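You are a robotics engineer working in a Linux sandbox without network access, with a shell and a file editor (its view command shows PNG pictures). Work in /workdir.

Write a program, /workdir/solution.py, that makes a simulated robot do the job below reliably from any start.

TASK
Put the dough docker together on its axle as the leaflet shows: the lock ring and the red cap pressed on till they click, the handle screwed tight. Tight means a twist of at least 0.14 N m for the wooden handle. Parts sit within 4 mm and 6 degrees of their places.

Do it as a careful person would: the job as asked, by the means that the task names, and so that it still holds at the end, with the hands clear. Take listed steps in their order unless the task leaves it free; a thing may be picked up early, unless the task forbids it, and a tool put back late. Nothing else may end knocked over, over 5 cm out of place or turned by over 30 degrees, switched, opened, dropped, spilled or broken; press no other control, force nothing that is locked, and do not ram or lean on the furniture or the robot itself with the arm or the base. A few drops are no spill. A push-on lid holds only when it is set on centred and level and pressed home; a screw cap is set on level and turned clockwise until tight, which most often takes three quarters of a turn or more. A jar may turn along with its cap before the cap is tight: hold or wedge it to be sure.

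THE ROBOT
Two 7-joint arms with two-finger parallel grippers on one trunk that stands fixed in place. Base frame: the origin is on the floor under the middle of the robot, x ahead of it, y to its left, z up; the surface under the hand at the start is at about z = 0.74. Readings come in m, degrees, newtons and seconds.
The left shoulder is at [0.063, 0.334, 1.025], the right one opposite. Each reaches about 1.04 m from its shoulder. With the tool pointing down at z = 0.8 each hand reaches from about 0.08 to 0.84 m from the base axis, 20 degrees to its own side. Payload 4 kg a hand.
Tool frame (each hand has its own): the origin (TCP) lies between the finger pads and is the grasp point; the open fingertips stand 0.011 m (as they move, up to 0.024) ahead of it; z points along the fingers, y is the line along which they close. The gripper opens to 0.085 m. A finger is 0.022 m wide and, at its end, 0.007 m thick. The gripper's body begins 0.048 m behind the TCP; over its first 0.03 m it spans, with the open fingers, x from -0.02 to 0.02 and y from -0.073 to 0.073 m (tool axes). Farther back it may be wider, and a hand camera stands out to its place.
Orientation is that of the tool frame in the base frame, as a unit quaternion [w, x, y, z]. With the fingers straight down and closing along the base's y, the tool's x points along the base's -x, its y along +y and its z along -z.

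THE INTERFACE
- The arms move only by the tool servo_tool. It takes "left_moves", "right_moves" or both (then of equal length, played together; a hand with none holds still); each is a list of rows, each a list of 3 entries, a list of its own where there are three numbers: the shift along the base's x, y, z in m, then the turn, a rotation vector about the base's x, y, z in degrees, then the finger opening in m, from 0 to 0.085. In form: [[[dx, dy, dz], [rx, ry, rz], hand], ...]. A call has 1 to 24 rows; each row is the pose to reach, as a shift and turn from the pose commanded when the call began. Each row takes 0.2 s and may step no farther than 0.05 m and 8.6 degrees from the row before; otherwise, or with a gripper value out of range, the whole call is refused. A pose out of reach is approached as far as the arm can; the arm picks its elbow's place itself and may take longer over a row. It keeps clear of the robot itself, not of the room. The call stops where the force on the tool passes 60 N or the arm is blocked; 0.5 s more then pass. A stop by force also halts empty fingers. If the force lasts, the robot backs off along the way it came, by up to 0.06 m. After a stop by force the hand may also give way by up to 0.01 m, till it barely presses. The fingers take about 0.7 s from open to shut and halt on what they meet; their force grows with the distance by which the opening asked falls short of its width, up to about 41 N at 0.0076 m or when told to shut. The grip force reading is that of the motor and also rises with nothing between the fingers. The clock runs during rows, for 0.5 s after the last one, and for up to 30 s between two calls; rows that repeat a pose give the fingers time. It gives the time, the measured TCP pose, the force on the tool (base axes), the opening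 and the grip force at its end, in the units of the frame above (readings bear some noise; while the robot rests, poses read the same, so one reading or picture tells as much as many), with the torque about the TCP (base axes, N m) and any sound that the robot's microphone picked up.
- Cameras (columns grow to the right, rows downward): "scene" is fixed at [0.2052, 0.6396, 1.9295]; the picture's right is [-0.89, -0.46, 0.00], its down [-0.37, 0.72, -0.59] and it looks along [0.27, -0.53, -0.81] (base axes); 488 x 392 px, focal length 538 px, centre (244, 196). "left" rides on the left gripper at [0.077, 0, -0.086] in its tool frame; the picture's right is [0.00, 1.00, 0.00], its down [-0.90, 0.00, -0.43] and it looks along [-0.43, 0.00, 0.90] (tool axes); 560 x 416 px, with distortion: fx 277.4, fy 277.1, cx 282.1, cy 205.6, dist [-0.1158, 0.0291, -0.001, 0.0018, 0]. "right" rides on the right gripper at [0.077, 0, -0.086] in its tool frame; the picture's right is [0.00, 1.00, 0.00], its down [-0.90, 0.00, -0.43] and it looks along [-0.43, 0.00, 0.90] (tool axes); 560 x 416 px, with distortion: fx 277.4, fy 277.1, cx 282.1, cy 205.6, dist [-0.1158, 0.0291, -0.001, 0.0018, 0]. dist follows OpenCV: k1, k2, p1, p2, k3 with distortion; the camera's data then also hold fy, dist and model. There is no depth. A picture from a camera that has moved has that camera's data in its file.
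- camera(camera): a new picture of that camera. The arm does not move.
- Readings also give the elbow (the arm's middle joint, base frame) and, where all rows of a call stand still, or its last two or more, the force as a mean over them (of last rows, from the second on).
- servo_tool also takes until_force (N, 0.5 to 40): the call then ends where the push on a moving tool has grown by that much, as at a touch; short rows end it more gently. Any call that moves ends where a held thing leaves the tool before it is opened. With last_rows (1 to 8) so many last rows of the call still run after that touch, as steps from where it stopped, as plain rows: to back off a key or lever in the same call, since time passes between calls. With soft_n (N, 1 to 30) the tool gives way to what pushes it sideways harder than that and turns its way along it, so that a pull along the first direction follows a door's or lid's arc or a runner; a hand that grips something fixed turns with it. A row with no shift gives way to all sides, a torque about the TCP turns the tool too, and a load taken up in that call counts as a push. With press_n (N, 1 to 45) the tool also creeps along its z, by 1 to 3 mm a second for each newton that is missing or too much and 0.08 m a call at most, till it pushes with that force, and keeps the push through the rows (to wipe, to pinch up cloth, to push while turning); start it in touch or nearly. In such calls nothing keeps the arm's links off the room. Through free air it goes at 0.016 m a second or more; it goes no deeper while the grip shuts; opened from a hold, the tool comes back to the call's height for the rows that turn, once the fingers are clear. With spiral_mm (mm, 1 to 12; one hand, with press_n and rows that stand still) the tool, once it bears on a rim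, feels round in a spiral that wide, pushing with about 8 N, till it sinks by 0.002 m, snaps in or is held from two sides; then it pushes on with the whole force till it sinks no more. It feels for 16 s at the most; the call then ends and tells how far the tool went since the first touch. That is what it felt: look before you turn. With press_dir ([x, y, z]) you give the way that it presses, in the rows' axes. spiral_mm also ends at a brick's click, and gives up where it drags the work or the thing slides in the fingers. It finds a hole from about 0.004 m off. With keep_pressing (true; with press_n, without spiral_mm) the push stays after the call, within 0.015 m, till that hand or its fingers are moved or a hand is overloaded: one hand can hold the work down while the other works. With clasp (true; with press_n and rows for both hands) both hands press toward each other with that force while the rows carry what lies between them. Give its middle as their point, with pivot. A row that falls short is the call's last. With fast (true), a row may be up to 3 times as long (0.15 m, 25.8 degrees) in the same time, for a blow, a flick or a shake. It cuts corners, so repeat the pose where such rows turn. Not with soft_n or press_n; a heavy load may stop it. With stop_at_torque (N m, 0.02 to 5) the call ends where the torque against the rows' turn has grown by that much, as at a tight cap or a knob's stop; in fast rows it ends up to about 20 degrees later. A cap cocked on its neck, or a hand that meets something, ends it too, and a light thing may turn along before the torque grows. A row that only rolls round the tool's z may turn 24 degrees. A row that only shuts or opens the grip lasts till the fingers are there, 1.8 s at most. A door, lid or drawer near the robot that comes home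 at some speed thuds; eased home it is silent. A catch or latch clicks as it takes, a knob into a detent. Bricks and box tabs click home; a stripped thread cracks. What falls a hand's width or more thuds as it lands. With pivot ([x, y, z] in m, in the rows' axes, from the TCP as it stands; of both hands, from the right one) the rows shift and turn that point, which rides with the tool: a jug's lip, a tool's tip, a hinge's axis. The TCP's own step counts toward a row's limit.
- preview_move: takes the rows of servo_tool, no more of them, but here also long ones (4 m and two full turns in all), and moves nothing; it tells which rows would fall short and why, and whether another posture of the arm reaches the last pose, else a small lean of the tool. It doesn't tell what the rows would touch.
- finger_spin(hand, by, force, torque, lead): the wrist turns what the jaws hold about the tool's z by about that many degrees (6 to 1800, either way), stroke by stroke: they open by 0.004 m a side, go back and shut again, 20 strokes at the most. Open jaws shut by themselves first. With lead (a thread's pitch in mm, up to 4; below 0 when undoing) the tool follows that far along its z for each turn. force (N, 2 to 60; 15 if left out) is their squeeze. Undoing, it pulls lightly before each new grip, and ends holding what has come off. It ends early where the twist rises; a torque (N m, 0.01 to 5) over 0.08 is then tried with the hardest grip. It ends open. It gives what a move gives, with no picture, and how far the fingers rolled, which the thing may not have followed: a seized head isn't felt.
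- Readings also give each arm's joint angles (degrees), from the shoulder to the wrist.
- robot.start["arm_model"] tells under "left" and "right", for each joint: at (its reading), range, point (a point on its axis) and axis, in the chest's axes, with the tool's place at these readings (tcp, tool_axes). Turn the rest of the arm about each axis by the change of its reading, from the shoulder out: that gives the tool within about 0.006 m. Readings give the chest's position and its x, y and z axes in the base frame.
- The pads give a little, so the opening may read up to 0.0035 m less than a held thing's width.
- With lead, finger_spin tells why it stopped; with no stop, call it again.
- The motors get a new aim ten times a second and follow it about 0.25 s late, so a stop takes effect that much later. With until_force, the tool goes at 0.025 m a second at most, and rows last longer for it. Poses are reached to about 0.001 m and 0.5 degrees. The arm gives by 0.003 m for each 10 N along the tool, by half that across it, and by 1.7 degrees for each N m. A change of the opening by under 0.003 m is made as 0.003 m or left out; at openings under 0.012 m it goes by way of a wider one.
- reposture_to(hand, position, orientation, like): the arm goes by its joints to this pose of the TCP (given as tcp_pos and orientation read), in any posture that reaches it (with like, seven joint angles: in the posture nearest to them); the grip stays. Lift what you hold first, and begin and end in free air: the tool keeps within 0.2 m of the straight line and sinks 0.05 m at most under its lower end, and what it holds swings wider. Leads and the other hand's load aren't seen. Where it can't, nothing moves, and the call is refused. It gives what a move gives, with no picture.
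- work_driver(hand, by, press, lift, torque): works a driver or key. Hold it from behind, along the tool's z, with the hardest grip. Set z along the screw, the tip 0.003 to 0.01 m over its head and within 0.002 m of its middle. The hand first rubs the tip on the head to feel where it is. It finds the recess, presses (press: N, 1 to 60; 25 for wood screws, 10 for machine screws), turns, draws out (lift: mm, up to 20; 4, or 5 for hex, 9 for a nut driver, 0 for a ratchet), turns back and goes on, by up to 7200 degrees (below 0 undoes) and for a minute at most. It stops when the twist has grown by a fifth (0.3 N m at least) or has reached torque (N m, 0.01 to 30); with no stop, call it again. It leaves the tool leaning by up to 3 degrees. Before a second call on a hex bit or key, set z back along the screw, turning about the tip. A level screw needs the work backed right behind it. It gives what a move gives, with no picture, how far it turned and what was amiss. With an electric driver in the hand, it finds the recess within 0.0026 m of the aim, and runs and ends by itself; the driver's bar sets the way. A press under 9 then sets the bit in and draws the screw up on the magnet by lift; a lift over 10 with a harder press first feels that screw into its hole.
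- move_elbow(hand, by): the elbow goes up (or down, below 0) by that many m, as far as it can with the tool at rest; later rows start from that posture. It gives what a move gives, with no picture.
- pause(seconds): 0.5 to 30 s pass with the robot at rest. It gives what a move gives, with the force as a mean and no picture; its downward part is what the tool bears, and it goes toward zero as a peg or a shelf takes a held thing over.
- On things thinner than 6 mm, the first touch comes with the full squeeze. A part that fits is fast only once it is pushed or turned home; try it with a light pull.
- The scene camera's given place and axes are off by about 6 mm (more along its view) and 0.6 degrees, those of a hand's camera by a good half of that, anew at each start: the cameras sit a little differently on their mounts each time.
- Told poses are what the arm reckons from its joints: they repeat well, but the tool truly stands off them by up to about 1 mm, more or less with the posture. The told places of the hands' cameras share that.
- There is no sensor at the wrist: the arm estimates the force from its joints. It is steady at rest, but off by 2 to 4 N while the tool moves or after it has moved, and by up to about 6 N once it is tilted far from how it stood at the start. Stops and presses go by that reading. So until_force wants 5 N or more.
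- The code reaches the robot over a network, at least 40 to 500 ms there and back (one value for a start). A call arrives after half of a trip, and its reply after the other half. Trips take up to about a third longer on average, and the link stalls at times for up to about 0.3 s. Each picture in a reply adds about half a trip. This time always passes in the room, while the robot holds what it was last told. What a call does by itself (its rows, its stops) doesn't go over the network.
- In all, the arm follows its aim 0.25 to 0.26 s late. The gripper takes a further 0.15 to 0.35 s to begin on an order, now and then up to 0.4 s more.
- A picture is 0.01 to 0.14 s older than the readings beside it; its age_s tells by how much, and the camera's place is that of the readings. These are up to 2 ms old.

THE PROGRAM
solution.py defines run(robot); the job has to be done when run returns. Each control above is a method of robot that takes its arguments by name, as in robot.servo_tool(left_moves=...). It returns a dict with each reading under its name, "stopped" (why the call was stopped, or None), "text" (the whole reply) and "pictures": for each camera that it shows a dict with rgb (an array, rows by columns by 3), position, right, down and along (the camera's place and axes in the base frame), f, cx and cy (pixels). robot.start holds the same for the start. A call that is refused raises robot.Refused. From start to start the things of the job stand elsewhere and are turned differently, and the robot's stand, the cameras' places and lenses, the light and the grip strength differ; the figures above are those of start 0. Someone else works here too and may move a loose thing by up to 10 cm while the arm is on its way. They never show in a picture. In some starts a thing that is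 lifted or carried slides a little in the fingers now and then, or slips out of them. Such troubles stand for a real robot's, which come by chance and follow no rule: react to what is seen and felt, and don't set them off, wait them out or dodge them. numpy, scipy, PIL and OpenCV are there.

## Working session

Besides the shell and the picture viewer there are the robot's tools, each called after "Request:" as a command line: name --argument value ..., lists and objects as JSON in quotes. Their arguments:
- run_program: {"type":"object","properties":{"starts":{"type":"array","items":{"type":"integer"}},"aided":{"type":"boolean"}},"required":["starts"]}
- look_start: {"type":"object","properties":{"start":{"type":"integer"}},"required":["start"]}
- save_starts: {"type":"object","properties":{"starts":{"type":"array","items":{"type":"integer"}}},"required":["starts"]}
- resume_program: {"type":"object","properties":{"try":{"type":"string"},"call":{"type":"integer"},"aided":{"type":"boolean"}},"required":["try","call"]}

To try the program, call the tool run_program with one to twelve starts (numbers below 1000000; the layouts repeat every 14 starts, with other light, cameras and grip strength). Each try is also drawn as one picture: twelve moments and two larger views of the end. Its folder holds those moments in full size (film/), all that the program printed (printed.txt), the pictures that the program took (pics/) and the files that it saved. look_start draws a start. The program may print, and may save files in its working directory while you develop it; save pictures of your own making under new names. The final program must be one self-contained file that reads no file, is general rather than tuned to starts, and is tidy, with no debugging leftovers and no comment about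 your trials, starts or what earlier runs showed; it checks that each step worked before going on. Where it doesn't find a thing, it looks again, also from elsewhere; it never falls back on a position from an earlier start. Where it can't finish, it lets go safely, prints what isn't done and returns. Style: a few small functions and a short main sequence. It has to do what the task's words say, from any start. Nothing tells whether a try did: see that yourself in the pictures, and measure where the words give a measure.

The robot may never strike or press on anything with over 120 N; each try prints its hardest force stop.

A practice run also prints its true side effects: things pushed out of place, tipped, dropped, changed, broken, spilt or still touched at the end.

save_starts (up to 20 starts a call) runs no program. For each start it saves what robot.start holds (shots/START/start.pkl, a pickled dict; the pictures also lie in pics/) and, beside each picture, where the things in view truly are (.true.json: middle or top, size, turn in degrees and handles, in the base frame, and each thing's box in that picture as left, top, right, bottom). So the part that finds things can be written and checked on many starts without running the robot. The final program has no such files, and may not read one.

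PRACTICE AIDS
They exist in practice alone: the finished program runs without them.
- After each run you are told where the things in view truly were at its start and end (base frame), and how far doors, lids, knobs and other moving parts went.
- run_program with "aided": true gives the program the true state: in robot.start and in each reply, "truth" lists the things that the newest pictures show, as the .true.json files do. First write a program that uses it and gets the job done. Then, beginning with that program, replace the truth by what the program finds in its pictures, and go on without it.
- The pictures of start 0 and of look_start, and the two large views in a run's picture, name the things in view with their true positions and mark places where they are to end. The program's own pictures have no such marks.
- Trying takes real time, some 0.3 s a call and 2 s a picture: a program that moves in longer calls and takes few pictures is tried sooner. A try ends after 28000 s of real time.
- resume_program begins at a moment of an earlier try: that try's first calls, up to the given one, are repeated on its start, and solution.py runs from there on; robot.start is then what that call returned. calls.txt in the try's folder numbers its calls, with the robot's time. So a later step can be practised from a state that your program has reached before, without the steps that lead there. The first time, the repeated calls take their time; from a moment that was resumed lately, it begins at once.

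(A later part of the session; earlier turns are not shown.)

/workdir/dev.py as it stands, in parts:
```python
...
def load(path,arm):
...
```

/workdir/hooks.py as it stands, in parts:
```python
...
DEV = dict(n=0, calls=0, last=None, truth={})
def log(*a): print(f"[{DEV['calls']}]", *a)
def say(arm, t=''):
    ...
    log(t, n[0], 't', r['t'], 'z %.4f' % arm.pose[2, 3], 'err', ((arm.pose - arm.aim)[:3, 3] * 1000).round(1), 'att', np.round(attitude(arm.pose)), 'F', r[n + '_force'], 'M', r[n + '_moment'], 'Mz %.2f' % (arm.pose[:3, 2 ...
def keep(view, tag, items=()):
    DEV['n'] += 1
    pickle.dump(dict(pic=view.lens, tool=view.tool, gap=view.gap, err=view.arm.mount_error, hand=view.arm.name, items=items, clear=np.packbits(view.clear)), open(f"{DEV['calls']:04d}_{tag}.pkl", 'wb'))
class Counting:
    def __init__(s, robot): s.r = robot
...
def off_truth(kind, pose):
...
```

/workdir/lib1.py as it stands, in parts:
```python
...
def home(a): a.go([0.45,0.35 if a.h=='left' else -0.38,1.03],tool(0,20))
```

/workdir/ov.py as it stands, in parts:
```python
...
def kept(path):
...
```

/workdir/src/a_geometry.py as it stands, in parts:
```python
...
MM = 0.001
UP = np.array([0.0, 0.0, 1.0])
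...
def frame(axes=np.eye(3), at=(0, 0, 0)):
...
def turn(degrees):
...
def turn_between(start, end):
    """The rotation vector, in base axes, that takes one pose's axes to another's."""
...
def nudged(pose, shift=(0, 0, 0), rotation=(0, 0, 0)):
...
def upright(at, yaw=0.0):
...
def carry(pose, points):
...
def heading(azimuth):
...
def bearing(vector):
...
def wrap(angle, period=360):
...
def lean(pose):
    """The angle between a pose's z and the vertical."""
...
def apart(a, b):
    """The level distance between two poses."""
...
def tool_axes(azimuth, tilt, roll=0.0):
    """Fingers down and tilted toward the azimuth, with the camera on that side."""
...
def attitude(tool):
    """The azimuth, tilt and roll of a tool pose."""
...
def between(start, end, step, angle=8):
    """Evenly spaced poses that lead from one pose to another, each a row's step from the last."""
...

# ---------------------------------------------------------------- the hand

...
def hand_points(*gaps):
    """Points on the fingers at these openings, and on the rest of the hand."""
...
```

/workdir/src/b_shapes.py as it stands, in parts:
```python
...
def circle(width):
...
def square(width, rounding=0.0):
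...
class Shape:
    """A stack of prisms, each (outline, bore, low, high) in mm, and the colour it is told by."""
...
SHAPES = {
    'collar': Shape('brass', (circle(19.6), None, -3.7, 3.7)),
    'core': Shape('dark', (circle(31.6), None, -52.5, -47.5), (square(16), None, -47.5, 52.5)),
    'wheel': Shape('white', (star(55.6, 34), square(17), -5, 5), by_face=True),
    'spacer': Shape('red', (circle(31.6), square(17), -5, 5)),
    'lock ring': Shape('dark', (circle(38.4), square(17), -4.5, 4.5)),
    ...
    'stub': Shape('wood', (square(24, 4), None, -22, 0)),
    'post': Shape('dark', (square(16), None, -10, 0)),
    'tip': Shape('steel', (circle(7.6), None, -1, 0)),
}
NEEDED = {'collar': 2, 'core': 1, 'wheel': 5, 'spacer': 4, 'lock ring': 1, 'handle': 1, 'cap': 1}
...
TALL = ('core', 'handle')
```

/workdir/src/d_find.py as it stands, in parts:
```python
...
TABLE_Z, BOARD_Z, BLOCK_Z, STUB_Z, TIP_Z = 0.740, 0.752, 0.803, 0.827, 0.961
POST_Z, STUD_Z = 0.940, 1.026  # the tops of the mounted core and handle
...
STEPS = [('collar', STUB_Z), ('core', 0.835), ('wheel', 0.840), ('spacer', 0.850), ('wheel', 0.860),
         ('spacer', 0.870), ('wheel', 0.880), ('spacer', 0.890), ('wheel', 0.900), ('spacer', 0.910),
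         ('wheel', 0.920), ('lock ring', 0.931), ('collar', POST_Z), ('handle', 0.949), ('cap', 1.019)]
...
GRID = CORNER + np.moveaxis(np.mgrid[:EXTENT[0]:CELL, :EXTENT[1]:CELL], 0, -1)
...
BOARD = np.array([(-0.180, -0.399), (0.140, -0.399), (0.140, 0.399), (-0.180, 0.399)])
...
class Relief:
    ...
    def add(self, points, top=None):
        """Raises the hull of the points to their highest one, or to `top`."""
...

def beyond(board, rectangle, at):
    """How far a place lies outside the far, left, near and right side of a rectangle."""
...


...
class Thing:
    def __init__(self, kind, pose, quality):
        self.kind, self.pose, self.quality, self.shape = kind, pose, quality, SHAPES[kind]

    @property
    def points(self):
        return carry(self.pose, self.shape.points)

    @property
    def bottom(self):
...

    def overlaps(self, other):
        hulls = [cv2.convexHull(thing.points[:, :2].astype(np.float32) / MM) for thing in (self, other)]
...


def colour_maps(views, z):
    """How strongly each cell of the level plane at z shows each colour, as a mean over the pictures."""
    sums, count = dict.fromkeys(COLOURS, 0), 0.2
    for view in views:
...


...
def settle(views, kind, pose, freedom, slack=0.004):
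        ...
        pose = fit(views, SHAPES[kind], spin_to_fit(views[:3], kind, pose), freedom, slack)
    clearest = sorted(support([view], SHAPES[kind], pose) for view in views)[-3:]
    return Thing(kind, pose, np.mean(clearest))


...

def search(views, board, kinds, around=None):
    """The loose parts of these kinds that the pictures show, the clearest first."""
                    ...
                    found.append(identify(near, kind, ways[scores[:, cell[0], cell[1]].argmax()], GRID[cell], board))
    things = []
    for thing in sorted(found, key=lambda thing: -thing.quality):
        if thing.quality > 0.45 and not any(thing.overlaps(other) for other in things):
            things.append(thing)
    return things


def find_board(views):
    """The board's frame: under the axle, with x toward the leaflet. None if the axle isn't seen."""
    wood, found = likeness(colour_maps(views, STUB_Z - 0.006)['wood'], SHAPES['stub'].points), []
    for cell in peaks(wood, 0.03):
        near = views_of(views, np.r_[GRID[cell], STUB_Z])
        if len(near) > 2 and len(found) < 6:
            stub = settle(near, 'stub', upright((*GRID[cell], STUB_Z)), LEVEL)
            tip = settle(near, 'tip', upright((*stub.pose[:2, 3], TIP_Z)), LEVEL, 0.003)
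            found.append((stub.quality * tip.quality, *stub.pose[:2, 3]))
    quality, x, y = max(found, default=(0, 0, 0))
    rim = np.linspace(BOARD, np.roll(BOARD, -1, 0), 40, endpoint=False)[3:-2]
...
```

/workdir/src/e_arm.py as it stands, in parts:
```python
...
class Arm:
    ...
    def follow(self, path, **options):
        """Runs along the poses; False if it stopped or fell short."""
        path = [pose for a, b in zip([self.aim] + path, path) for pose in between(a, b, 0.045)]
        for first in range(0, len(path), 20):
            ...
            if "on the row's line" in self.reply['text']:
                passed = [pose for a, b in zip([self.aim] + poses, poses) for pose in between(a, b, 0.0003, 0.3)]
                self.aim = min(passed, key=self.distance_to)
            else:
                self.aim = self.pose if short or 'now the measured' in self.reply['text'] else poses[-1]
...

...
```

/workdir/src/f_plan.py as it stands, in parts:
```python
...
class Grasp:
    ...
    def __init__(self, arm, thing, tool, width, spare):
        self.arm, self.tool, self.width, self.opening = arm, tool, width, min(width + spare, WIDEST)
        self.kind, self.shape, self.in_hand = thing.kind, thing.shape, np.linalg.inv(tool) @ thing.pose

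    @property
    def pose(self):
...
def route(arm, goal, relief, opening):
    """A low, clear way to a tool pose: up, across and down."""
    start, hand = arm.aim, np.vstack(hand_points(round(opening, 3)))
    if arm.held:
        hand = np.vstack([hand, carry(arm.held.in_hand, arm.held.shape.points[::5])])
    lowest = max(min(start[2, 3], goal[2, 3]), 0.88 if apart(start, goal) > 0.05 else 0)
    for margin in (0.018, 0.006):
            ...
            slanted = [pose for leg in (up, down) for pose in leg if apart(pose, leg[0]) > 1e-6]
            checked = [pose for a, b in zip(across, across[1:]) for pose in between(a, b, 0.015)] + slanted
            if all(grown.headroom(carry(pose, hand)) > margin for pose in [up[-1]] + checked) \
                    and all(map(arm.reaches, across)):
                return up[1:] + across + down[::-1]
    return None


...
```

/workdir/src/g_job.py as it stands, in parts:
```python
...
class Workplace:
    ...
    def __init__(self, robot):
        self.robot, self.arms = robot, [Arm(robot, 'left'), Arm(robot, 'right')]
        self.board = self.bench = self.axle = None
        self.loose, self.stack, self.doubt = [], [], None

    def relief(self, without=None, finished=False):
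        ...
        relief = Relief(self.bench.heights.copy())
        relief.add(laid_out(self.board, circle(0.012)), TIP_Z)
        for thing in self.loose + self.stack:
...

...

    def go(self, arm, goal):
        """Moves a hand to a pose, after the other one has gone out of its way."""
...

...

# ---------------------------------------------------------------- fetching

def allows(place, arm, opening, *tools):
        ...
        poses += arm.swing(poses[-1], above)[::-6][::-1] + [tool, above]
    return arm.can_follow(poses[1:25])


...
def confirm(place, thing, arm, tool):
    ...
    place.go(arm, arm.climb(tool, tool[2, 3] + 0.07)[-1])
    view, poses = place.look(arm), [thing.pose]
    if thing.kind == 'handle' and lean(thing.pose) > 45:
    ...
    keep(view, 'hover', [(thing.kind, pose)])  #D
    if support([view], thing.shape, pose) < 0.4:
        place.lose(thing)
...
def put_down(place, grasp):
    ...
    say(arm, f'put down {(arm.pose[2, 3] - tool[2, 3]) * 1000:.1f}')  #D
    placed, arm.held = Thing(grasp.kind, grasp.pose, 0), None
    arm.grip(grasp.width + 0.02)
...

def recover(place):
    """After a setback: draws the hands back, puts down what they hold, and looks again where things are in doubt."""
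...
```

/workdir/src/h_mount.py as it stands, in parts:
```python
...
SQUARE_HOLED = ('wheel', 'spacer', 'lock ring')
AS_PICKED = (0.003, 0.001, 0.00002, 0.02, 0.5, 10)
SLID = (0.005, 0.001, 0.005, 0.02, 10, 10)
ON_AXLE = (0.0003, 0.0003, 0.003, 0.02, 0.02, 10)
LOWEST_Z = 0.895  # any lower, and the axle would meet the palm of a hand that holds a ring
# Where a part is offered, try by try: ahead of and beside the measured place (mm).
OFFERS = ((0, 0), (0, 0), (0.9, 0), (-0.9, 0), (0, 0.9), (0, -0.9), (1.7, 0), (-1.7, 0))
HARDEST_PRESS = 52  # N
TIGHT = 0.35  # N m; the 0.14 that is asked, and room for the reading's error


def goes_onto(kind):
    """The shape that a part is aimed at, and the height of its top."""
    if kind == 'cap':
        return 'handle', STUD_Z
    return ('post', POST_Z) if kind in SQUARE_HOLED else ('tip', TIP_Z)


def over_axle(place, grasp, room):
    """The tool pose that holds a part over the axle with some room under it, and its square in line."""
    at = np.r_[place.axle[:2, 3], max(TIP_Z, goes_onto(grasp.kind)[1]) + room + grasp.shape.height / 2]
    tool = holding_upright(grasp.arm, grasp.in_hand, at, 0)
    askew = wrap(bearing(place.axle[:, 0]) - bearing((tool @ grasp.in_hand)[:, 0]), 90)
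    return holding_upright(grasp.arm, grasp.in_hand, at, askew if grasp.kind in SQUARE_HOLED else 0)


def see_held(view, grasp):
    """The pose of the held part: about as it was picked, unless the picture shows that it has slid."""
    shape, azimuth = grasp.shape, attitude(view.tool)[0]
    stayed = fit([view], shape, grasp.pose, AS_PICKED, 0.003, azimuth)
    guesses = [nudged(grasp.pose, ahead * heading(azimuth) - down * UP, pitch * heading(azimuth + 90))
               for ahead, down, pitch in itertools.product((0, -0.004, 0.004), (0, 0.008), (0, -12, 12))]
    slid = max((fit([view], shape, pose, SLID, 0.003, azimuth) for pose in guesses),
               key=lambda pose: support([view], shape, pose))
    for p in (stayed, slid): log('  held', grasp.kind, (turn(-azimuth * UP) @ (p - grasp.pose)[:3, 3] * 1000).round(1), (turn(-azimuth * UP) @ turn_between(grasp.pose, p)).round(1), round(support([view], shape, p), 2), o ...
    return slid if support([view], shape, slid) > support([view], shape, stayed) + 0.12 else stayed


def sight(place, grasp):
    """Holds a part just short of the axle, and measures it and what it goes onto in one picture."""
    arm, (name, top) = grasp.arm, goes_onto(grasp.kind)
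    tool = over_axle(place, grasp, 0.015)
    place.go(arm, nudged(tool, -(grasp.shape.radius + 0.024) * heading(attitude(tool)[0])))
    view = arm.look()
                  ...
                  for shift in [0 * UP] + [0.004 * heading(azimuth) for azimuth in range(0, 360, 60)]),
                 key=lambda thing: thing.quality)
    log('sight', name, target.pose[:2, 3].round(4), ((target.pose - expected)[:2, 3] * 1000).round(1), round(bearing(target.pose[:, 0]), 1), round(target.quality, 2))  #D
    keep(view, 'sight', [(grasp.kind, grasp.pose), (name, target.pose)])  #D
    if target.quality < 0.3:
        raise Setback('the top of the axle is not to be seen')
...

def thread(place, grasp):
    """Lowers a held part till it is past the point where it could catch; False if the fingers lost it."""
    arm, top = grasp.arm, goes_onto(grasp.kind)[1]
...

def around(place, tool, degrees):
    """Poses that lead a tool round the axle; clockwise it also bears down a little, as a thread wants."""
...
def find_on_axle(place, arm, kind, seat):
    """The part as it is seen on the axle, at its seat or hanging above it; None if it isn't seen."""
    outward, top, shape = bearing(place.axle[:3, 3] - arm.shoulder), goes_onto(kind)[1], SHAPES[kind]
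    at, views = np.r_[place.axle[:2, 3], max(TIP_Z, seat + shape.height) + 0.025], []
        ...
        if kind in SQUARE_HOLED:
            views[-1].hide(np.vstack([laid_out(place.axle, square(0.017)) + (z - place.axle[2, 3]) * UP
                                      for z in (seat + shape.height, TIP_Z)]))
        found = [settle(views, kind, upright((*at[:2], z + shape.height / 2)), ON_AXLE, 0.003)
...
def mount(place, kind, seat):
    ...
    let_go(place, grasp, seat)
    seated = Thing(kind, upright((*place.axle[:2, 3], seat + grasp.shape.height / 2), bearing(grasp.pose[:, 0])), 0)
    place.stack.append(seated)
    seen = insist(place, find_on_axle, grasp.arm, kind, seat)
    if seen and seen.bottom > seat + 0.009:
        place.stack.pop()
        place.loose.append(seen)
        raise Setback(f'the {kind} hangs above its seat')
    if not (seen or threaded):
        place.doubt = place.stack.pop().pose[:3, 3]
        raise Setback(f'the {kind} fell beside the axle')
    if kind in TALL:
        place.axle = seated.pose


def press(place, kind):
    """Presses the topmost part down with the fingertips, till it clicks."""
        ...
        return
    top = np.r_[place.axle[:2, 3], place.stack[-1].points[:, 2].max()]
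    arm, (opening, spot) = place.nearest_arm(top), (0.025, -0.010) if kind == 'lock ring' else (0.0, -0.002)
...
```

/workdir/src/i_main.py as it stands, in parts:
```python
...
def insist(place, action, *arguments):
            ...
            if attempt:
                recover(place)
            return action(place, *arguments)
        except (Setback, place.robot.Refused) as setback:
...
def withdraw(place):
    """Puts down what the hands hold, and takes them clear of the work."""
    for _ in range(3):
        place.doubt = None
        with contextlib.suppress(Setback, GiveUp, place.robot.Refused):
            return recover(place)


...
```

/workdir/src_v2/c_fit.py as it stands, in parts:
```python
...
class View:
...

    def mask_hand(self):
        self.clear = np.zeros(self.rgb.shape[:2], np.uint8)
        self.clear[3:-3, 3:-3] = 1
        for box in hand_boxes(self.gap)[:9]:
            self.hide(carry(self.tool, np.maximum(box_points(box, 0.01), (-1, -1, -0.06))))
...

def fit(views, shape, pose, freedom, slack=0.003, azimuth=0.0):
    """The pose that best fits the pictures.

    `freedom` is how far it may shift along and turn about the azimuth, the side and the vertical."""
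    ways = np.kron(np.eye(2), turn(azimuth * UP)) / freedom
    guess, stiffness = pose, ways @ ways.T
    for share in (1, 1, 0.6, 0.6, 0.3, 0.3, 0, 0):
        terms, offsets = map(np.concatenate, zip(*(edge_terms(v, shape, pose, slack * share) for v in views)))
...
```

```bash
cd /workdir && python3 - <<'EOF'
from sub import sub
import re
# fit: no azimuth
sub('c_fit.py','''def fit(views, shape, pose, freedom, slack=0.003, azimuth=0.0):
    """The pose that best fits the pictures.

    `freedom` is how far it may shift along and turn about the azimuth, the side and the vertical."""
    ways = np.kron(np.eye(2), turn(azimuth * UP)) / freedom
    guess, stiffness = pose, ways @ ways.T
''','''def fit(views, shape, pose, freedom, slack=0.003):
    """The pose that best fits the pictures; `freedom` is how far it may shift along and turn about x, y and z."""
    guess, stiffness = pose, np.diag(np.power(freedom, -2.0))
''')
sub('c_fit.py','''    def mask_hand(self):
        self.clear = np.zeros(self.rgb.shape[:2], np.uint8)
        self.clear[3:-3, 3:-3] = 1
''','''    def unmask(self):
        self.clear = np.pad(np.ones(np.subtract(self.rgb.shape[:2], 6), np.uint8), 3)

    def mask_hand(self):
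        self.unmask()
''')
sub('b_shapes.py',"""    'post': Shape('dark', (square(16), None, -10, 0)),
""","")
# things
sub('d_find.py','''    def __init__(self, kind, pose, quality):
        self.kind, self.pose, self.quality, self.shape = kind, pose, quality, SHAPES[kind]
''','''    def __init__(self, kind, pose, quality=0.0):
        self.kind, self.pose, self.quality, self.shape = kind, pose, quality, SHAPES[kind]
        self.level = abs(wrap(lean(pose), 90 if kind in TALL else 180)) < 2
        self.sure = self.level and quality > 0.6
''')
sub('d_find.py',"""               key=lambda thing: thing.quality)


def identify""","""               key=lambda thing: thing.quality + 0.05 * thing.level)


def identify""")
sub('d_find.py','''    things = []
    for thing in sorted(found, key=lambda thing: -thing.quality):
        if thing.quality > 0.45 and not any(thing.overlaps(other) for other in things):
            things.append(thing)
    return things


def find_board(views):
    """The board's frame: under the axle, with x toward the leaflet. None if the axle isn't seen."""
    wood, found = likeness(colour_maps(views, STUB_Z - 0.006)['wood'], SHAPES['stub'].points), []
    for cell in peaks(wood, 0.03):
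        near = views_of(views, np.r_[GRID[cell], STUB_Z])
        if len(near) > 2 and len(found) < 6:
            stub = settle(near, 'stub', upright((*GRID[cell], STUB_Z)), LEVEL)
            tip = settle(near, 'tip', upright((*stub.pose[:2, 3], TIP_Z)), LEVEL, 0.003)
            found.append((stub.quality * tip.quality, *stub.pose[:2, 3]))
''','''    return clearest([thing for thing in found if thing.quality > 0.45])


def find_board(views, stack):
    """The board's frame: under the axle, with x toward the leaflet. None if the axle isn't seen."""
    marks = stack[::-1] + [Thing('stub', upright(STUB_Z * UP)), Thing('tip', upright(TIP_Z * UP))]
    widest, topmost = max(marks, key=lambda mark: mark.shape.radius), max(marks, key=lambda mark: mark.top)
    strength, found = colour_maps(views, widest.top - 0.006)[widest.shape.colour], []
    for cell in peaks(likeness(strength, widest.shape.points), 0.03):
        near = views_of(views, np.r_[GRID[cell], widest.top])
        if len(near) > 2 and len(found) < 6:
            low = settle(near, widest.kind, upright((*GRID[cell], widest.pose[2, 3])), LEVEL)
            high = settle(near, topmost.kind, upright((*low.pose[:2, 3], topmost.pose[2, 3])), LEVEL, 0.003)
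            found.append((low.quality * high.quality, *low.pose[:2, 3]))
''')
sub('d_find.py','''def search(views,''','''def clearest(things):
    """The things by falling quality, without those that lie where a clearer one does."""
    chosen = []
    for thing in sorted(things, key=lambda thing: -thing.quality):
        if not any(thing.overlaps(other) for other in chosen):
            chosen.append(thing)
    return chosen


def search(views,''')
sub('d_find.py',"""    clearest = sorted(support([view], SHAPES[kind], pose) for view in views)[-3:]
    return Thing(kind, pose, np.mean(clearest))""","""    return Thing(kind, pose, np.mean(sorted(support([view], SHAPES[kind], pose) for view in views)[-3:]))""")
sub('d_find.py','''    def overlaps(self, other):''','''    @property
    def top(self):
        return self.points[:, 2].max()

    def overlaps(self, other):''')
sub('d_find.py',"sums, count = dict.fromkeys(COLOURS, 0), 0.2","sums, count = dict.fromkeys(COLOURS, np.zeros(GRID.shape[:2])), 0.2")
# route
sub('f_plan.py','''    start, hand = arm.aim, np.vstack(hand_points(round(opening, 3)))
    if arm.held:
        hand = np.vstack([hand, carry(arm.held.in_hand, arm.held.shape.points[::5])])
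''','''    start, hand = arm.aim, np.vstack(hand_points(round(opening, 3)))
    if arm.held:
        hand = np.vstack([*hand_points(arm.held.width), carry(arm.held.in_hand, arm.held.shape.points[::5])])
''')
sub('f_plan.py','''            checked = [pose for a, b in zip(across, across[1:]) for pose in between(a, b, 0.015)] + slanted
            if all(grown.headroom(carry(pose, hand)) > margin for pose in [up[-1]] + checked) \\
                    and all(map(arm.reaches, across)):
                return up[1:] + across + down[::-1]
''','''            checked = [up[-1]] + through(across, margin) + slanted
            if all(grown.headroom(carry(pose, hand)) > margin for pose in checked) and all(map(arm.reaches, across)):
                return through(up + across + down[::-1], 2.5 * margin)
''')
sub('f_plan.py','''"""A low, clear way to a tool pose: up, across and down."""''','''"""A low, clear way to a tool pose: up, across and down, in short steps where it is narrow."""''')
sub('a_geometry.py','''# ---------------------------------------------------------------- the hand''','''def through(poses, step, angle=8):
    return [pose for start, end in zip(poses, poses[1:]) for pose in between(start, end, step, angle)]


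# ---------------------------------------------------------------- the hand''')
sub('e_arm.py',"path = [pose for a, b in zip([self.aim] + path, path) for pose in between(a, b, 0.045)]","path = through([self.aim] + path, 0.046)")
sub('e_arm.py',"""                passed = [pose for a, b in zip([self.aim] + poses, poses) for pose in between(a, b, 0.0003, 0.3)]
                self.aim = min(passed, key=self.distance_to)
""","""                self.aim = min(through([self.aim] + poses, 0.0003, 0.3), key=self.distance_to)
""")
s=open('src/g_job.py').read()
a=s.index("    def go(self, arm, goal):"); b=s.index("# ---------------------------------------------------------------- fetching")
s=s[:a]+'''    def make_way(self, arm):
        self.park(self.arms[arm is self.arms[0]])

    def go(self, arm, goal):
        """Moves a hand to a pose, after the other one has gone out of its way."""
        self.make_way(arm)
        if arm.twist > 1 and apart(arm.aim, goal) > 0.05:
            self.park(arm)
        self.travel(arm, goal)

    def masked(self, view):
        """A picture for finding loose parts: what the block and the axle cover is left out."""
        view.hide(column(self.board, square(0.064), BOARD_Z, BLOCK_Z))
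        view.hide(column(self.board, circle(0.008), BLOCK_Z, TIP_Z))
        for thing in self.stack:
            view.hide(thing.points)
        return view

    def look_from(self, arm, tools):
        """Pictures from those of the poses that are in reach and clear."""
        relief, hand = self.relief().grown(0.02), np.vstack(hand_points(WIDEST))
        views = []
        for tool in tools:
            tool = arm.climb(tool, tool[2, 3] + max(0, 0.025 - relief.headroom(carry(tool, hand))))[-1]
            if arm.reaches(tool) and relief.headroom(carry(tool, hand)) > 0.02:
                self.go(arm, tool)
                views.append(arm.look())
        return views

    def survey(self, shift):
        return [view for arm in self.arms for view in self.look_from(arm, [
            frame(tool_axes(azimuth * arm.side, tilt), np.add((x, y * arm.side, z), shift))
            for x, y, z, azimuth, tilt in LOOKOUTS])]

    def note_board(self, views):
        """Takes the board's place from the pictures, unless it is as it was known."""
        board = find_board(views, self.stack)
        log('board', board is not None and (board[:2, 3].round(4), bearing(board[:, 0])))  #D
        if board is not None and (self.board is None or np.abs(laid_out(board - self.board, BOARD)).max() > 0.008):
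            self.board, self.bench = board, bench_relief(board)
            for pose in [self.axle] + [thing.pose for thing in self.stack]:
                pose[:2, 3] = board[:2, 3]

    def note_parts(self, views, kinds, around=None):
        """Takes the parts that the pictures show, and keeps those known before unless they show them gone."""
        views = [self.masked(view) for view in views]
        things = search(views, self.board, [kind for kind in kinds if self.wanted(kind)], around)
        log('found', [(t.kind, t.pose[:3, 3].round(3).tolist(), round(lean(t.pose)), round(t.quality, 2)) for t in things])  #D
        for old in self.loose:
            near = views_of(views, old.pose[:3, 3])
            if len(near) < 2 or max(support([view], old.shape, old.pose, 0.003) for view in near) > 0.35:
                things.append(old)
            else: log('gone', old.kind, old.pose[:3, 3].round(3), [round(support([view], old.shape, old.pose, 0.003), 2) for view in near])  #D
        things = clearest(things)
        self.loose = [thing for kind in NEEDED for thing in [t for t in things if t.kind == kind][:self.wanted(kind)]]

    def known(self, kind):
        """The loose parts of a kind, the nearest to the axle first."""
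        return sorted((thing for thing in self.loose if thing.kind == kind), key=lambda t: apart(t.pose, self.board))

    def lacks(self, kind):
        return len(self.known(kind)) < self.wanted(kind)

    def look_everywhere(self, shift=(0, 0, 0)):
        views = self.survey(shift)
        self.note_board(views)
        self.note_parts(views, NEEDED)

    def look_around(self, at, kinds):
        """Looks at a place from three sides and notes the parts of these kinds around it."""
        arm, tools = self.nearest_arm(at), []
        for swivel, back in ((-35, 0.06), (0, -0.01), (35, 0.06)):
            azimuth = bearing(at - arm.shoulder) + swivel
            ways = [arm.drawn_in(frame(tool_axes(azimuth, tilt), (*at[:2], 0.88) - (back + tilt / 500) * heading(azimuth)))
                    for tilt in (25, 10, -5, -20)]
            tools.append(next(filter(arm.reaches, ways), ways[0]))
        self.note_parts(self.look_from(arm, tools), kinds, around=at)
        for thing in self.loose:
            thing.sure |= apart(thing.pose, frame(at=at)) < 0.04

    def begin(self):
        """Brings the arms into posture, and finds the cameras' errors, the board and the parts."""
        for arm in self.arms:
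            arm.move(frame(arm.aim[:3, :3], arm.home[:3, 3] + (-0.1, 0, 0.04)))
            arm.unfold()
        views = []
        for shift in SHIFTS:
            views += self.survey(shift)
            calibrate(views)
            self.note_board(views)
            if self.board is not None:
                return self.note_parts(views, NEEDED)
        raise GiveUp('the axle is not to be seen')

    def lose(self, thing):
        """Forgets a part, and keeps its place in mind for a new look."""
        self.loose = [other for other in self.loose if other is not thing]
        self.doubt = thing.pose[:3, 3]

    def parts(self, kind):
        """The loose parts of a kind, after a near look at doubtful ones and a new search if there are none."""
        for shift in SHIFTS:
            if not self.known(kind):
                self.look_everywhere(shift)
            for thing in self.known(kind):
                if not thing.sure:
                    self.lose(thing)
                    self.look_around(thing.pose[:3, 3], [kind])
            if self.known(kind):
                return self.known(kind)
        raise GiveUp(f'no {kind} is to be seen')


'''+s[b:]
open('src/g_job.py','w').write(s)
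sub('g_job.py',"        self.board = self.bench = self.axle = None\n","        self.board, self.bench, self.axle = None, None, upright(TIP_Z * UP)\n")
sub('g_job.py',"circle(0.012)), TIP_Z)","circle(0.022)), TIP_Z)")
sub('g_job.py',"""    return arm.can_follow(poses[1:25])""","""    place.make_way(arm)
    return arm.can_follow(poses[1:25])""")
sub('g_job.py',"view, poses = place.look(arm), [thing.pose]","view, poses = place.masked(arm.look()), [thing.pose]")
sub('g_job.py',"thing.shape, pose) < 0.4:","thing.shape, pose) < 0.35:")
sub('g_job.py',"Thing(grasp.kind, grasp.pose, 0)","Thing(grasp.kind, grasp.pose)")
s=open('src/g_job.py').read()
a=s.index("def recover(place):")
s=s[:a]+'''def draw_back(place):
    """Puts down what the hands hold, and takes them clear of the work."""
    for arm in place.arms:
        if arm.held and arm.held.lost:
            place.doubt, arm.held = arm.held.pose[:3, 3], None
        if not arm.held:
            arm.grip(max(arm.opening, arm.gap + 0.01))
        if arm.aim[2, 3] < arm.home[2, 3] - 0.01:
            arm.follow(arm.climb(arm.aim, arm.aim[2, 3] + 0.05))
        if arm.held:
            put_down(place, arm.held)
    for arm in place.arms:
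        place.park(arm)


def recover(place, thorough):
    """After a setback: draws the hands back, and looks again where things are in doubt."""
    draw_back(place)
    if place.doubt is not None:
        place.look_around(place.doubt, NEEDED)
        place.doubt = None
    if place.board is not None and (thorough or any(map(place.lacks, NEEDED))):
        place.look_everywhere()


'''
open('src/g_job.py','w').write(s)
sub('d_find.py','''def beyond(''','''def column(pose, outline, low, high):
    """The corners of an upright prism around a pose."""
    return np.array([(x, y, z) for x, y, _ in laid_out(pose, outline) for z in (low, high)])


def beyond(''')
sub('i_main.py',"                recover(place)\n            return action","                recover(place, thorough=attempt % 2 == 0)\n            return action")
sub('i_main.py','''    """Puts down what the hands hold, and takes them clear of the work."""
    for _ in range(3):
        place.doubt = None
        with contextlib.suppress(Setback, GiveUp, place.robot.Refused):
            return recover(place)
''','''    for _ in range(3):
        with contextlib.suppress(Setback, place.robot.Refused):
            return draw_back(place)
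''')
s=open('src/h_mount.py').read()
a=s.index("AS_PICKED"); b=s.index("def around(")
s=s[:a]+'''ON_AXLE = (0.0003, 0.0003, 0.003, 0.02, 0.02, 10)
LOWEST_Z = 0.895  # any lower, and the axle would meet the palm of a hand that holds a ring
# Where a part is offered, try by try: ahead of and beside the measured place (mm).
OFFERS = ((0, 0), (1, 0), (-1, 0), (0, 0.9), (0, -0.9), (2, 0), (-2, 0))
HARDEST_PRESS = 52  # N
TIGHT = 0.35  # N m; the 0.14 that is asked, and room for the reading's error


def entry(kind):
    """The height at which a part begins to go on."""
    return STUD_Z if kind == 'cap' else POST_Z if kind in SQUARE_HOLED else TIP_Z


def over_axle(place, grasp, room):
    """The tool pose that holds a part over the axle with some room under it, and its square in line."""
    at = np.r_[place.axle[:2, 3], max(TIP_Z, entry(grasp.kind)) + room + grasp.shape.height / 2]
    tool = holding_upright(grasp.arm, grasp.in_hand, at, 0)
    askew = wrap(bearing(place.axle[:, 0]) - bearing((tool @ grasp.in_hand)[:, 0]), 90)
    return holding_upright(grasp.arm, grasp.in_hand, at, askew if grasp.kind in SQUARE_HOLED else 0)


def see_held(view, grasp, pose, play=0.003):
    """The held part's pose as the picture shows it; its height may differ from the given one by about `play`."""
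    view.unmask()  # the fingers hide nothing of what lies between them
    if grasp.kind in SQUARE_HOLED:
        return settle([view], grasp.kind, pose, (0.003, 0.003, play, 0.02, 0.02, 10), 0.003).pose
    for _ in range(2):
        pose = fit([view], grasp.shape, pose, (0.003, 0.003, play, 0.02, 0.02, 0.02))
    return pose


def see_target(place, view, kind, seat):
    """The pose of what a part goes onto: the handle, the bare length of the core, or the axle's tip."""
    shape = SHAPES['handle' if kind == 'cap' else 'tip']
    if kind in SQUARE_HOLED:
        shape = Shape('dark', (square(16), None, (seat - POST_Z) / MM, 0))
        view.hide(column(place.axle, circle(0.007), POST_Z, TIP_Z))
    expected = frame(place.axle[:3, :3], (*place.axle[:2, 3], entry(kind) - shape.points[:, 2].max()))
    guesses = [nudged(expected, (x, y, 0), yaw * UP) for x, y in itertools.product((0, -0.003, 0.003), repeat=2)
               for yaw in ((0,) if shape is SHAPES['tip'] else range(0, 90, 15))]
    guesses.sort(key=lambda pose: -support([view], shape, pose, 0.002))
    pose = max((fit([view], shape, guess, LEVEL) for guess in [expected] + guesses[:4]),
               key=lambda pose: support([view], shape, pose))
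    log('sight', pose[:2, 3].round(4), ((pose - expected)[:2, 3] * 1000).round(1), round(wrap(turn_between(expected, pose)[2], 90), 1), round(support([view], shape, pose), 2))  #D
    if support([view], shape, pose) < 0.4:
        raise Setback('the top of the axle is not to be seen')
    return pose


def sight(place, grasp, seat):
    """Holds a part just short of the axle, and measures it and what it goes onto in one picture."""
    arm, tool = grasp.arm, over_axle(place, grasp, 0.015)
    place.go(arm, nudged(tool, -(grasp.shape.radius + 0.024) * heading(attitude(tool)[0])))
    view = arm.look()
    slid = (grasp.pose - see_held(view, grasp, grasp.pose))[2, 3] - grasp.seems_lower
    held = see_held(view, grasp, nudged(grasp.pose, -slid * UP) if slid > 0.002 else grasp.pose, play=1e-5)
    log('held', grasp.kind, f'ref {grasp.seems_lower * 1000:.1f} slid {slid * 1000:.1f}', (turn(-attitude(tool)[0] * UP) @ (held - grasp.pose)[:3, 3] * 1000).round(1), round(wrap(turn_between(grasp.pose, held)[2], 90), 1), round(support([view], grasp.shape, held), 2), off_truth(grasp.kind, held))  #D
    grasp.in_hand = np.linalg.inv(arm.pose) @ held
    view.mask_hand()
    view.hide(carry(held, grasp.shape.points))
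    keep(view, 'sight', [(grasp.kind, held)], axle=place.axle, seat=seat)  #D
    place.axle = see_target(place, view, grasp.kind, seat)


def thread(place, grasp, seat):
    """Lowers a held part till it is past the point where it could catch; False if the fingers lost it."""
    arm, top, enough = grasp.arm, entry(grasp.kind), 0.003 if grasp.kind in FASTENINGS else 0.006
    grasp.seems_lower = (grasp.pose - see_held(arm.look(), grasp, grasp.pose))[2, 3]
    keep(View(DEV['last']['pictures'][arm.name], arm), 'grip', [(grasp.kind, grasp.pose)])  #D
    for offer in OFFERS:
        sight(place, grasp, seat)
        above = over_axle(place, grasp, 0.012)
        above = nudged(above, turn(attitude(above)[0] * UP) @ (*offer, 0) * MM)
        if arm.move(above) and arm.lower(grasp.bottom - top - 0.005):
            arm.lower(0.009 + enough, step=0.002)
        say(arm, f'  offer {offer} depth {(top - grasp.bottom) * 1000:.1f} off {((grasp.pose - place.axle)[:2, 3] * 1000).round(1)}')  #D
        if grasp.lost or grasp.bottom < top - enough:
            return not grasp.lost
        if grasp.kind == 'handle':  # should its thread have caught, it would lift the axle
            arm.follow(around(place, nudged(arm.aim, 0.002 * UP), 20))
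        arm.rise(above[2, 3] - arm.aim[2, 3])
    raise Setback(f'the {grasp.kind} would not go on')


'''+s[b:]
open('src/h_mount.py','w').write(s)
sub('h_mount.py',"goes_onto(kind)[1], SHAPES[kind]","entry(kind), SHAPES[kind]")
sub('h_mount.py',"""np.vstack([laid_out(place.axle, square(0.017)) + (z - place.axle[2, 3]) * UP
                                      for z in (seat + shape.height, TIP_Z)]))""","column(place.axle, square(0.017), seat + shape.height, TIP_Z))")
sub('h_mount.py',"thread(place, grasp)\n","thread(place, grasp, seat)\n")
sub('h_mount.py',"bearing(grasp.pose[:, 0])), 0)","bearing(grasp.pose[:, 0])))")
sub('h_mount.py',"""    if seen and seen.bottom > seat + 0.009:
        place.stack.pop()
        place.loose.append(seen)
        raise Setback(f'the {kind} hangs above its seat')
    if not (seen or threaded):
        place.doubt = place.stack.pop().pose[:3, 3]
        raise Setback(f'the {kind} fell beside the axle')
""","""    place.stack.pop()
    if seen is None:
        insist(place, Workplace.look_everywhere)
        if not (threaded and place.lacks(kind)):
            raise Setback(f'the {kind} fell beside the axle')
    elif seen.bottom > seat + 0.009:
        seen.sure = True
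        place.loose.append(seen)
        raise Setback(f'the {kind} hangs above its seat')
    place.stack.append(seated)
""")
sub('h_mount.py',"place.stack[-1].points[:, 2].max()","place.stack[-1].top")
sub('f_plan.py',"""np.linalg.inv(tool) @ thing.pose
""","""np.linalg.inv(tool) @ thing.pose
        self.seems_lower = 0.0  # by how much the camera misjudges the held part's height
""")
sub('/workdir/hooks.py',"def keep(view, tag, items=()):","def keep(view, tag, items=(), **more):")
sub('/workdir/hooks.py',"clear=np.packbits(view.clear))","clear=np.packbits(view.clear), truth=(DEV['last'] or {}).get('truth'), **more)")
EOF
cat > t14.py <<'EOF'
# see_target on the kept sight views
from ov import *
import re,dev
class P: pass
for d in ('020_start28','020_start30','020_start32'):
    seats={}; out=[]
    cps=sorted((pickle.load(open(f,'rb'))['calls'],int(re.search(r'cp_s(\d+)',f)[1])) for f in glob.glob(f'runs/{d}/cp_s*.pkl'))
    for f in sorted(glob.glob(f'runs/{d}/*sight.pkl')):
        v=kept(f); (k,h),(n,t)=v.items
        if k not in SQUARE_HOLED+('cap',): continue
        seat=STEPS[[i for c,i in cps if c<int(v.name[:4])][-1]][1]
        v.hide(carry(h,SHAPES[k].points)); az=attitude(v.tool)[0]
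        tip=fit([v],SHAPES['tip'],upright((*t[:2,3],TIP_Z)),LEVEL); qt=support([v],SHAPES['tip'],tip)
        P.axle=nudged(t,(0.0015,-0.001,0),4*UP); dev.log=lambda *a:out.append(a[-1])
        t0=time.time()
        try: p=see_target(P,v,k,seat)
        except Setback: p=P.axle
        L=lambda q:(turn(-az*UP)@(q-t)[:3,3]*1000)[:2].round(1)
        print(d[4:],v.name[:4],k,seat,round(attitude(v.tool)[1]),'new',L(p),round(wrap(turn_between(t,p)[2],90),1),out[-1],'tip',L(tip),round(qt,2),round(time.time()-t0,1))
EOF
python3 t14.py | sed 's/  */ /g; s/\[ /[/g'
```

```text
start28 0166 wheel 0.84 22 new [0.7 0.5] 0.2 0.59 tip [-0.7 -0.8] 0.49 0.1
start28 0199 spacer 0.85 22 new [0. -0.] -0.0 0.94 tip [-0.2 -0.4] 0.5 0.1
start28 0217 wheel 0.86 22 new [0.1 0.4] 2.8 0.77 tip [-0.5 -1. ] 0.47 0.1
start28 0234 spacer 0.87 22 new [-0. 0.] 0.0 0.95 tip [-0.4 0.4] 0.53 0.0
start28 0252 wheel 0.88 22 new [0.8 -0.3] 1.8 0.77 tip [-0.7 0.3] 0.55 0.1
start28 0270 spacer 0.89 22 new [0. 0.] -0.0 0.96 tip [-0.3 -0.4] 0.49 0.0
start28 0288 wheel 0.9 22 new [-0.3 0.2] 1.4 0.81 tip [-1.2 -0.1] 0.45 0.1
start28 0305 spacer 0.91 22 new [0. -0.] -0.0 0.96 tip [-0.1 -0.1] 0.51 0.0
start28 0323 wheel 0.92 37 new [0.8 0. ] 3.1 0.8 tip [0.8 -1. ] 0.42 0.0
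start28 0329 wheel 0.92 37 new [2.1 0.1] 3.4 0.82 tip [-0.2 -0.3] 0.29 0.0
start28 0335 wheel 0.92 37 new [2.3 0.3] 2.1 0.82 tip [-0.7 -0.8] 0.36 0.0
start28 0351 lock ring 0.931 22 new [0. -0.] -0.1 0.92 tip [-0.6 -0.9] 0.49 0.0
start30 0150 wheel 0.84 22 new [-2.7 -4.7] -4.3 0.58 tip [-0.4 -0.1] 0.51 0.1
start30 0167 spacer 0.85 37 new [-1.7 -0.1] 0.0 0.57 tip [-2.2 -0.2] 0.48 0.1
start30 0184 wheel 0.86 22 new [0.8 1. ] -1.6 0.75 tip [-0.3 -0.2] 0.54 0.1
start30 0202 spacer 0.87 27 new [2.1 0. ] -1.3 0.58 tip [-0.8 0.1] 0.62 0.1
start30 0220 wheel 0.88 22 new [0.3 0.2] 1.5 0.8 tip [-0. 0.4] 0.52 0.1
start30 0238 spacer 0.89 27 new [1. -0.2] 2.2 0.72 tip [0.1 -0.3] 0.53 0.1
start30 0255 wheel 0.9 22 new [0.6 0.2] 2.1 0.82 tip [0.2 -0.1] 0.51 0.1
start30 0295 spacer 0.91 27 new [0.3 -0.1] 0.9 0.88 tip [-0.4 -0.1] 0.59 0.1
start30 0314 wheel 0.92 36 new [-0.2 -0.1] -0.7 0.79 tip [1.2 -0.1] 0.54 0.0
start30 0332 lock ring 0.931 22 new [-0. -0.] -0.1 0.95 tip [1. 0.4] 0.52 0.0
start30 0718 cap 1.019 27 new [0. 0.] 0.2 0.71 tip [2.3 0.5] 0.41 0.1
start32 0103 wheel 0.84 22 new [2.3 -1.6] 5.1 0.5 tip [-0.5 -0.1] 0.55 0.1
start32 0121 spacer 0.85 32 new [1. -1.5] 4.0 0.37 tip [-0.9 -0.3] 0.58 0.1
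start32 0139 wheel 0.86 22 new [-0.4 0. ] -0.4 0.89 tip [-0.7 0.1] 0.59 0.1
start32 0157 spacer 0.87 22 new [0. 0.] 0.0 0.97 tip [-0.5 -0.1] 0.79 0.0
start32 0175 wheel 0.88 22 new [0.9 -0.5] 1.8 0.81 tip [-0.5 0.2] 0.69 0.1
start32 0193 spacer 0.89 22 new [-0. 0.] -0.0 0.99 tip [-0.2 0. ] 0.73 0.0
start32 0212 wheel 0.9 22 new [0.5 -0. ] -0.7 0.85 tip [-1.2 -0.2] 0.71 0.1
start32 0230 spacer 0.91 22 new [0. -0.] 0.0 0.97 tip [-0.1 0. ] 0.82 0.0
start32 0248 wheel 0.92 38 new [-0. -0.] -0.4 0.86 tip [-0.6 0. ] 0.45 0.0
start32 0265 lock ring 0.931 22 new [-0. -0.] 0.1 0.92 tip [-0.3 0.2] 0.75 0.0
start32 0471 cap 1.019 22 new [0. 0.] 0.1 0.9 tip [-1.3 -0.3] 0.38 0.1
```

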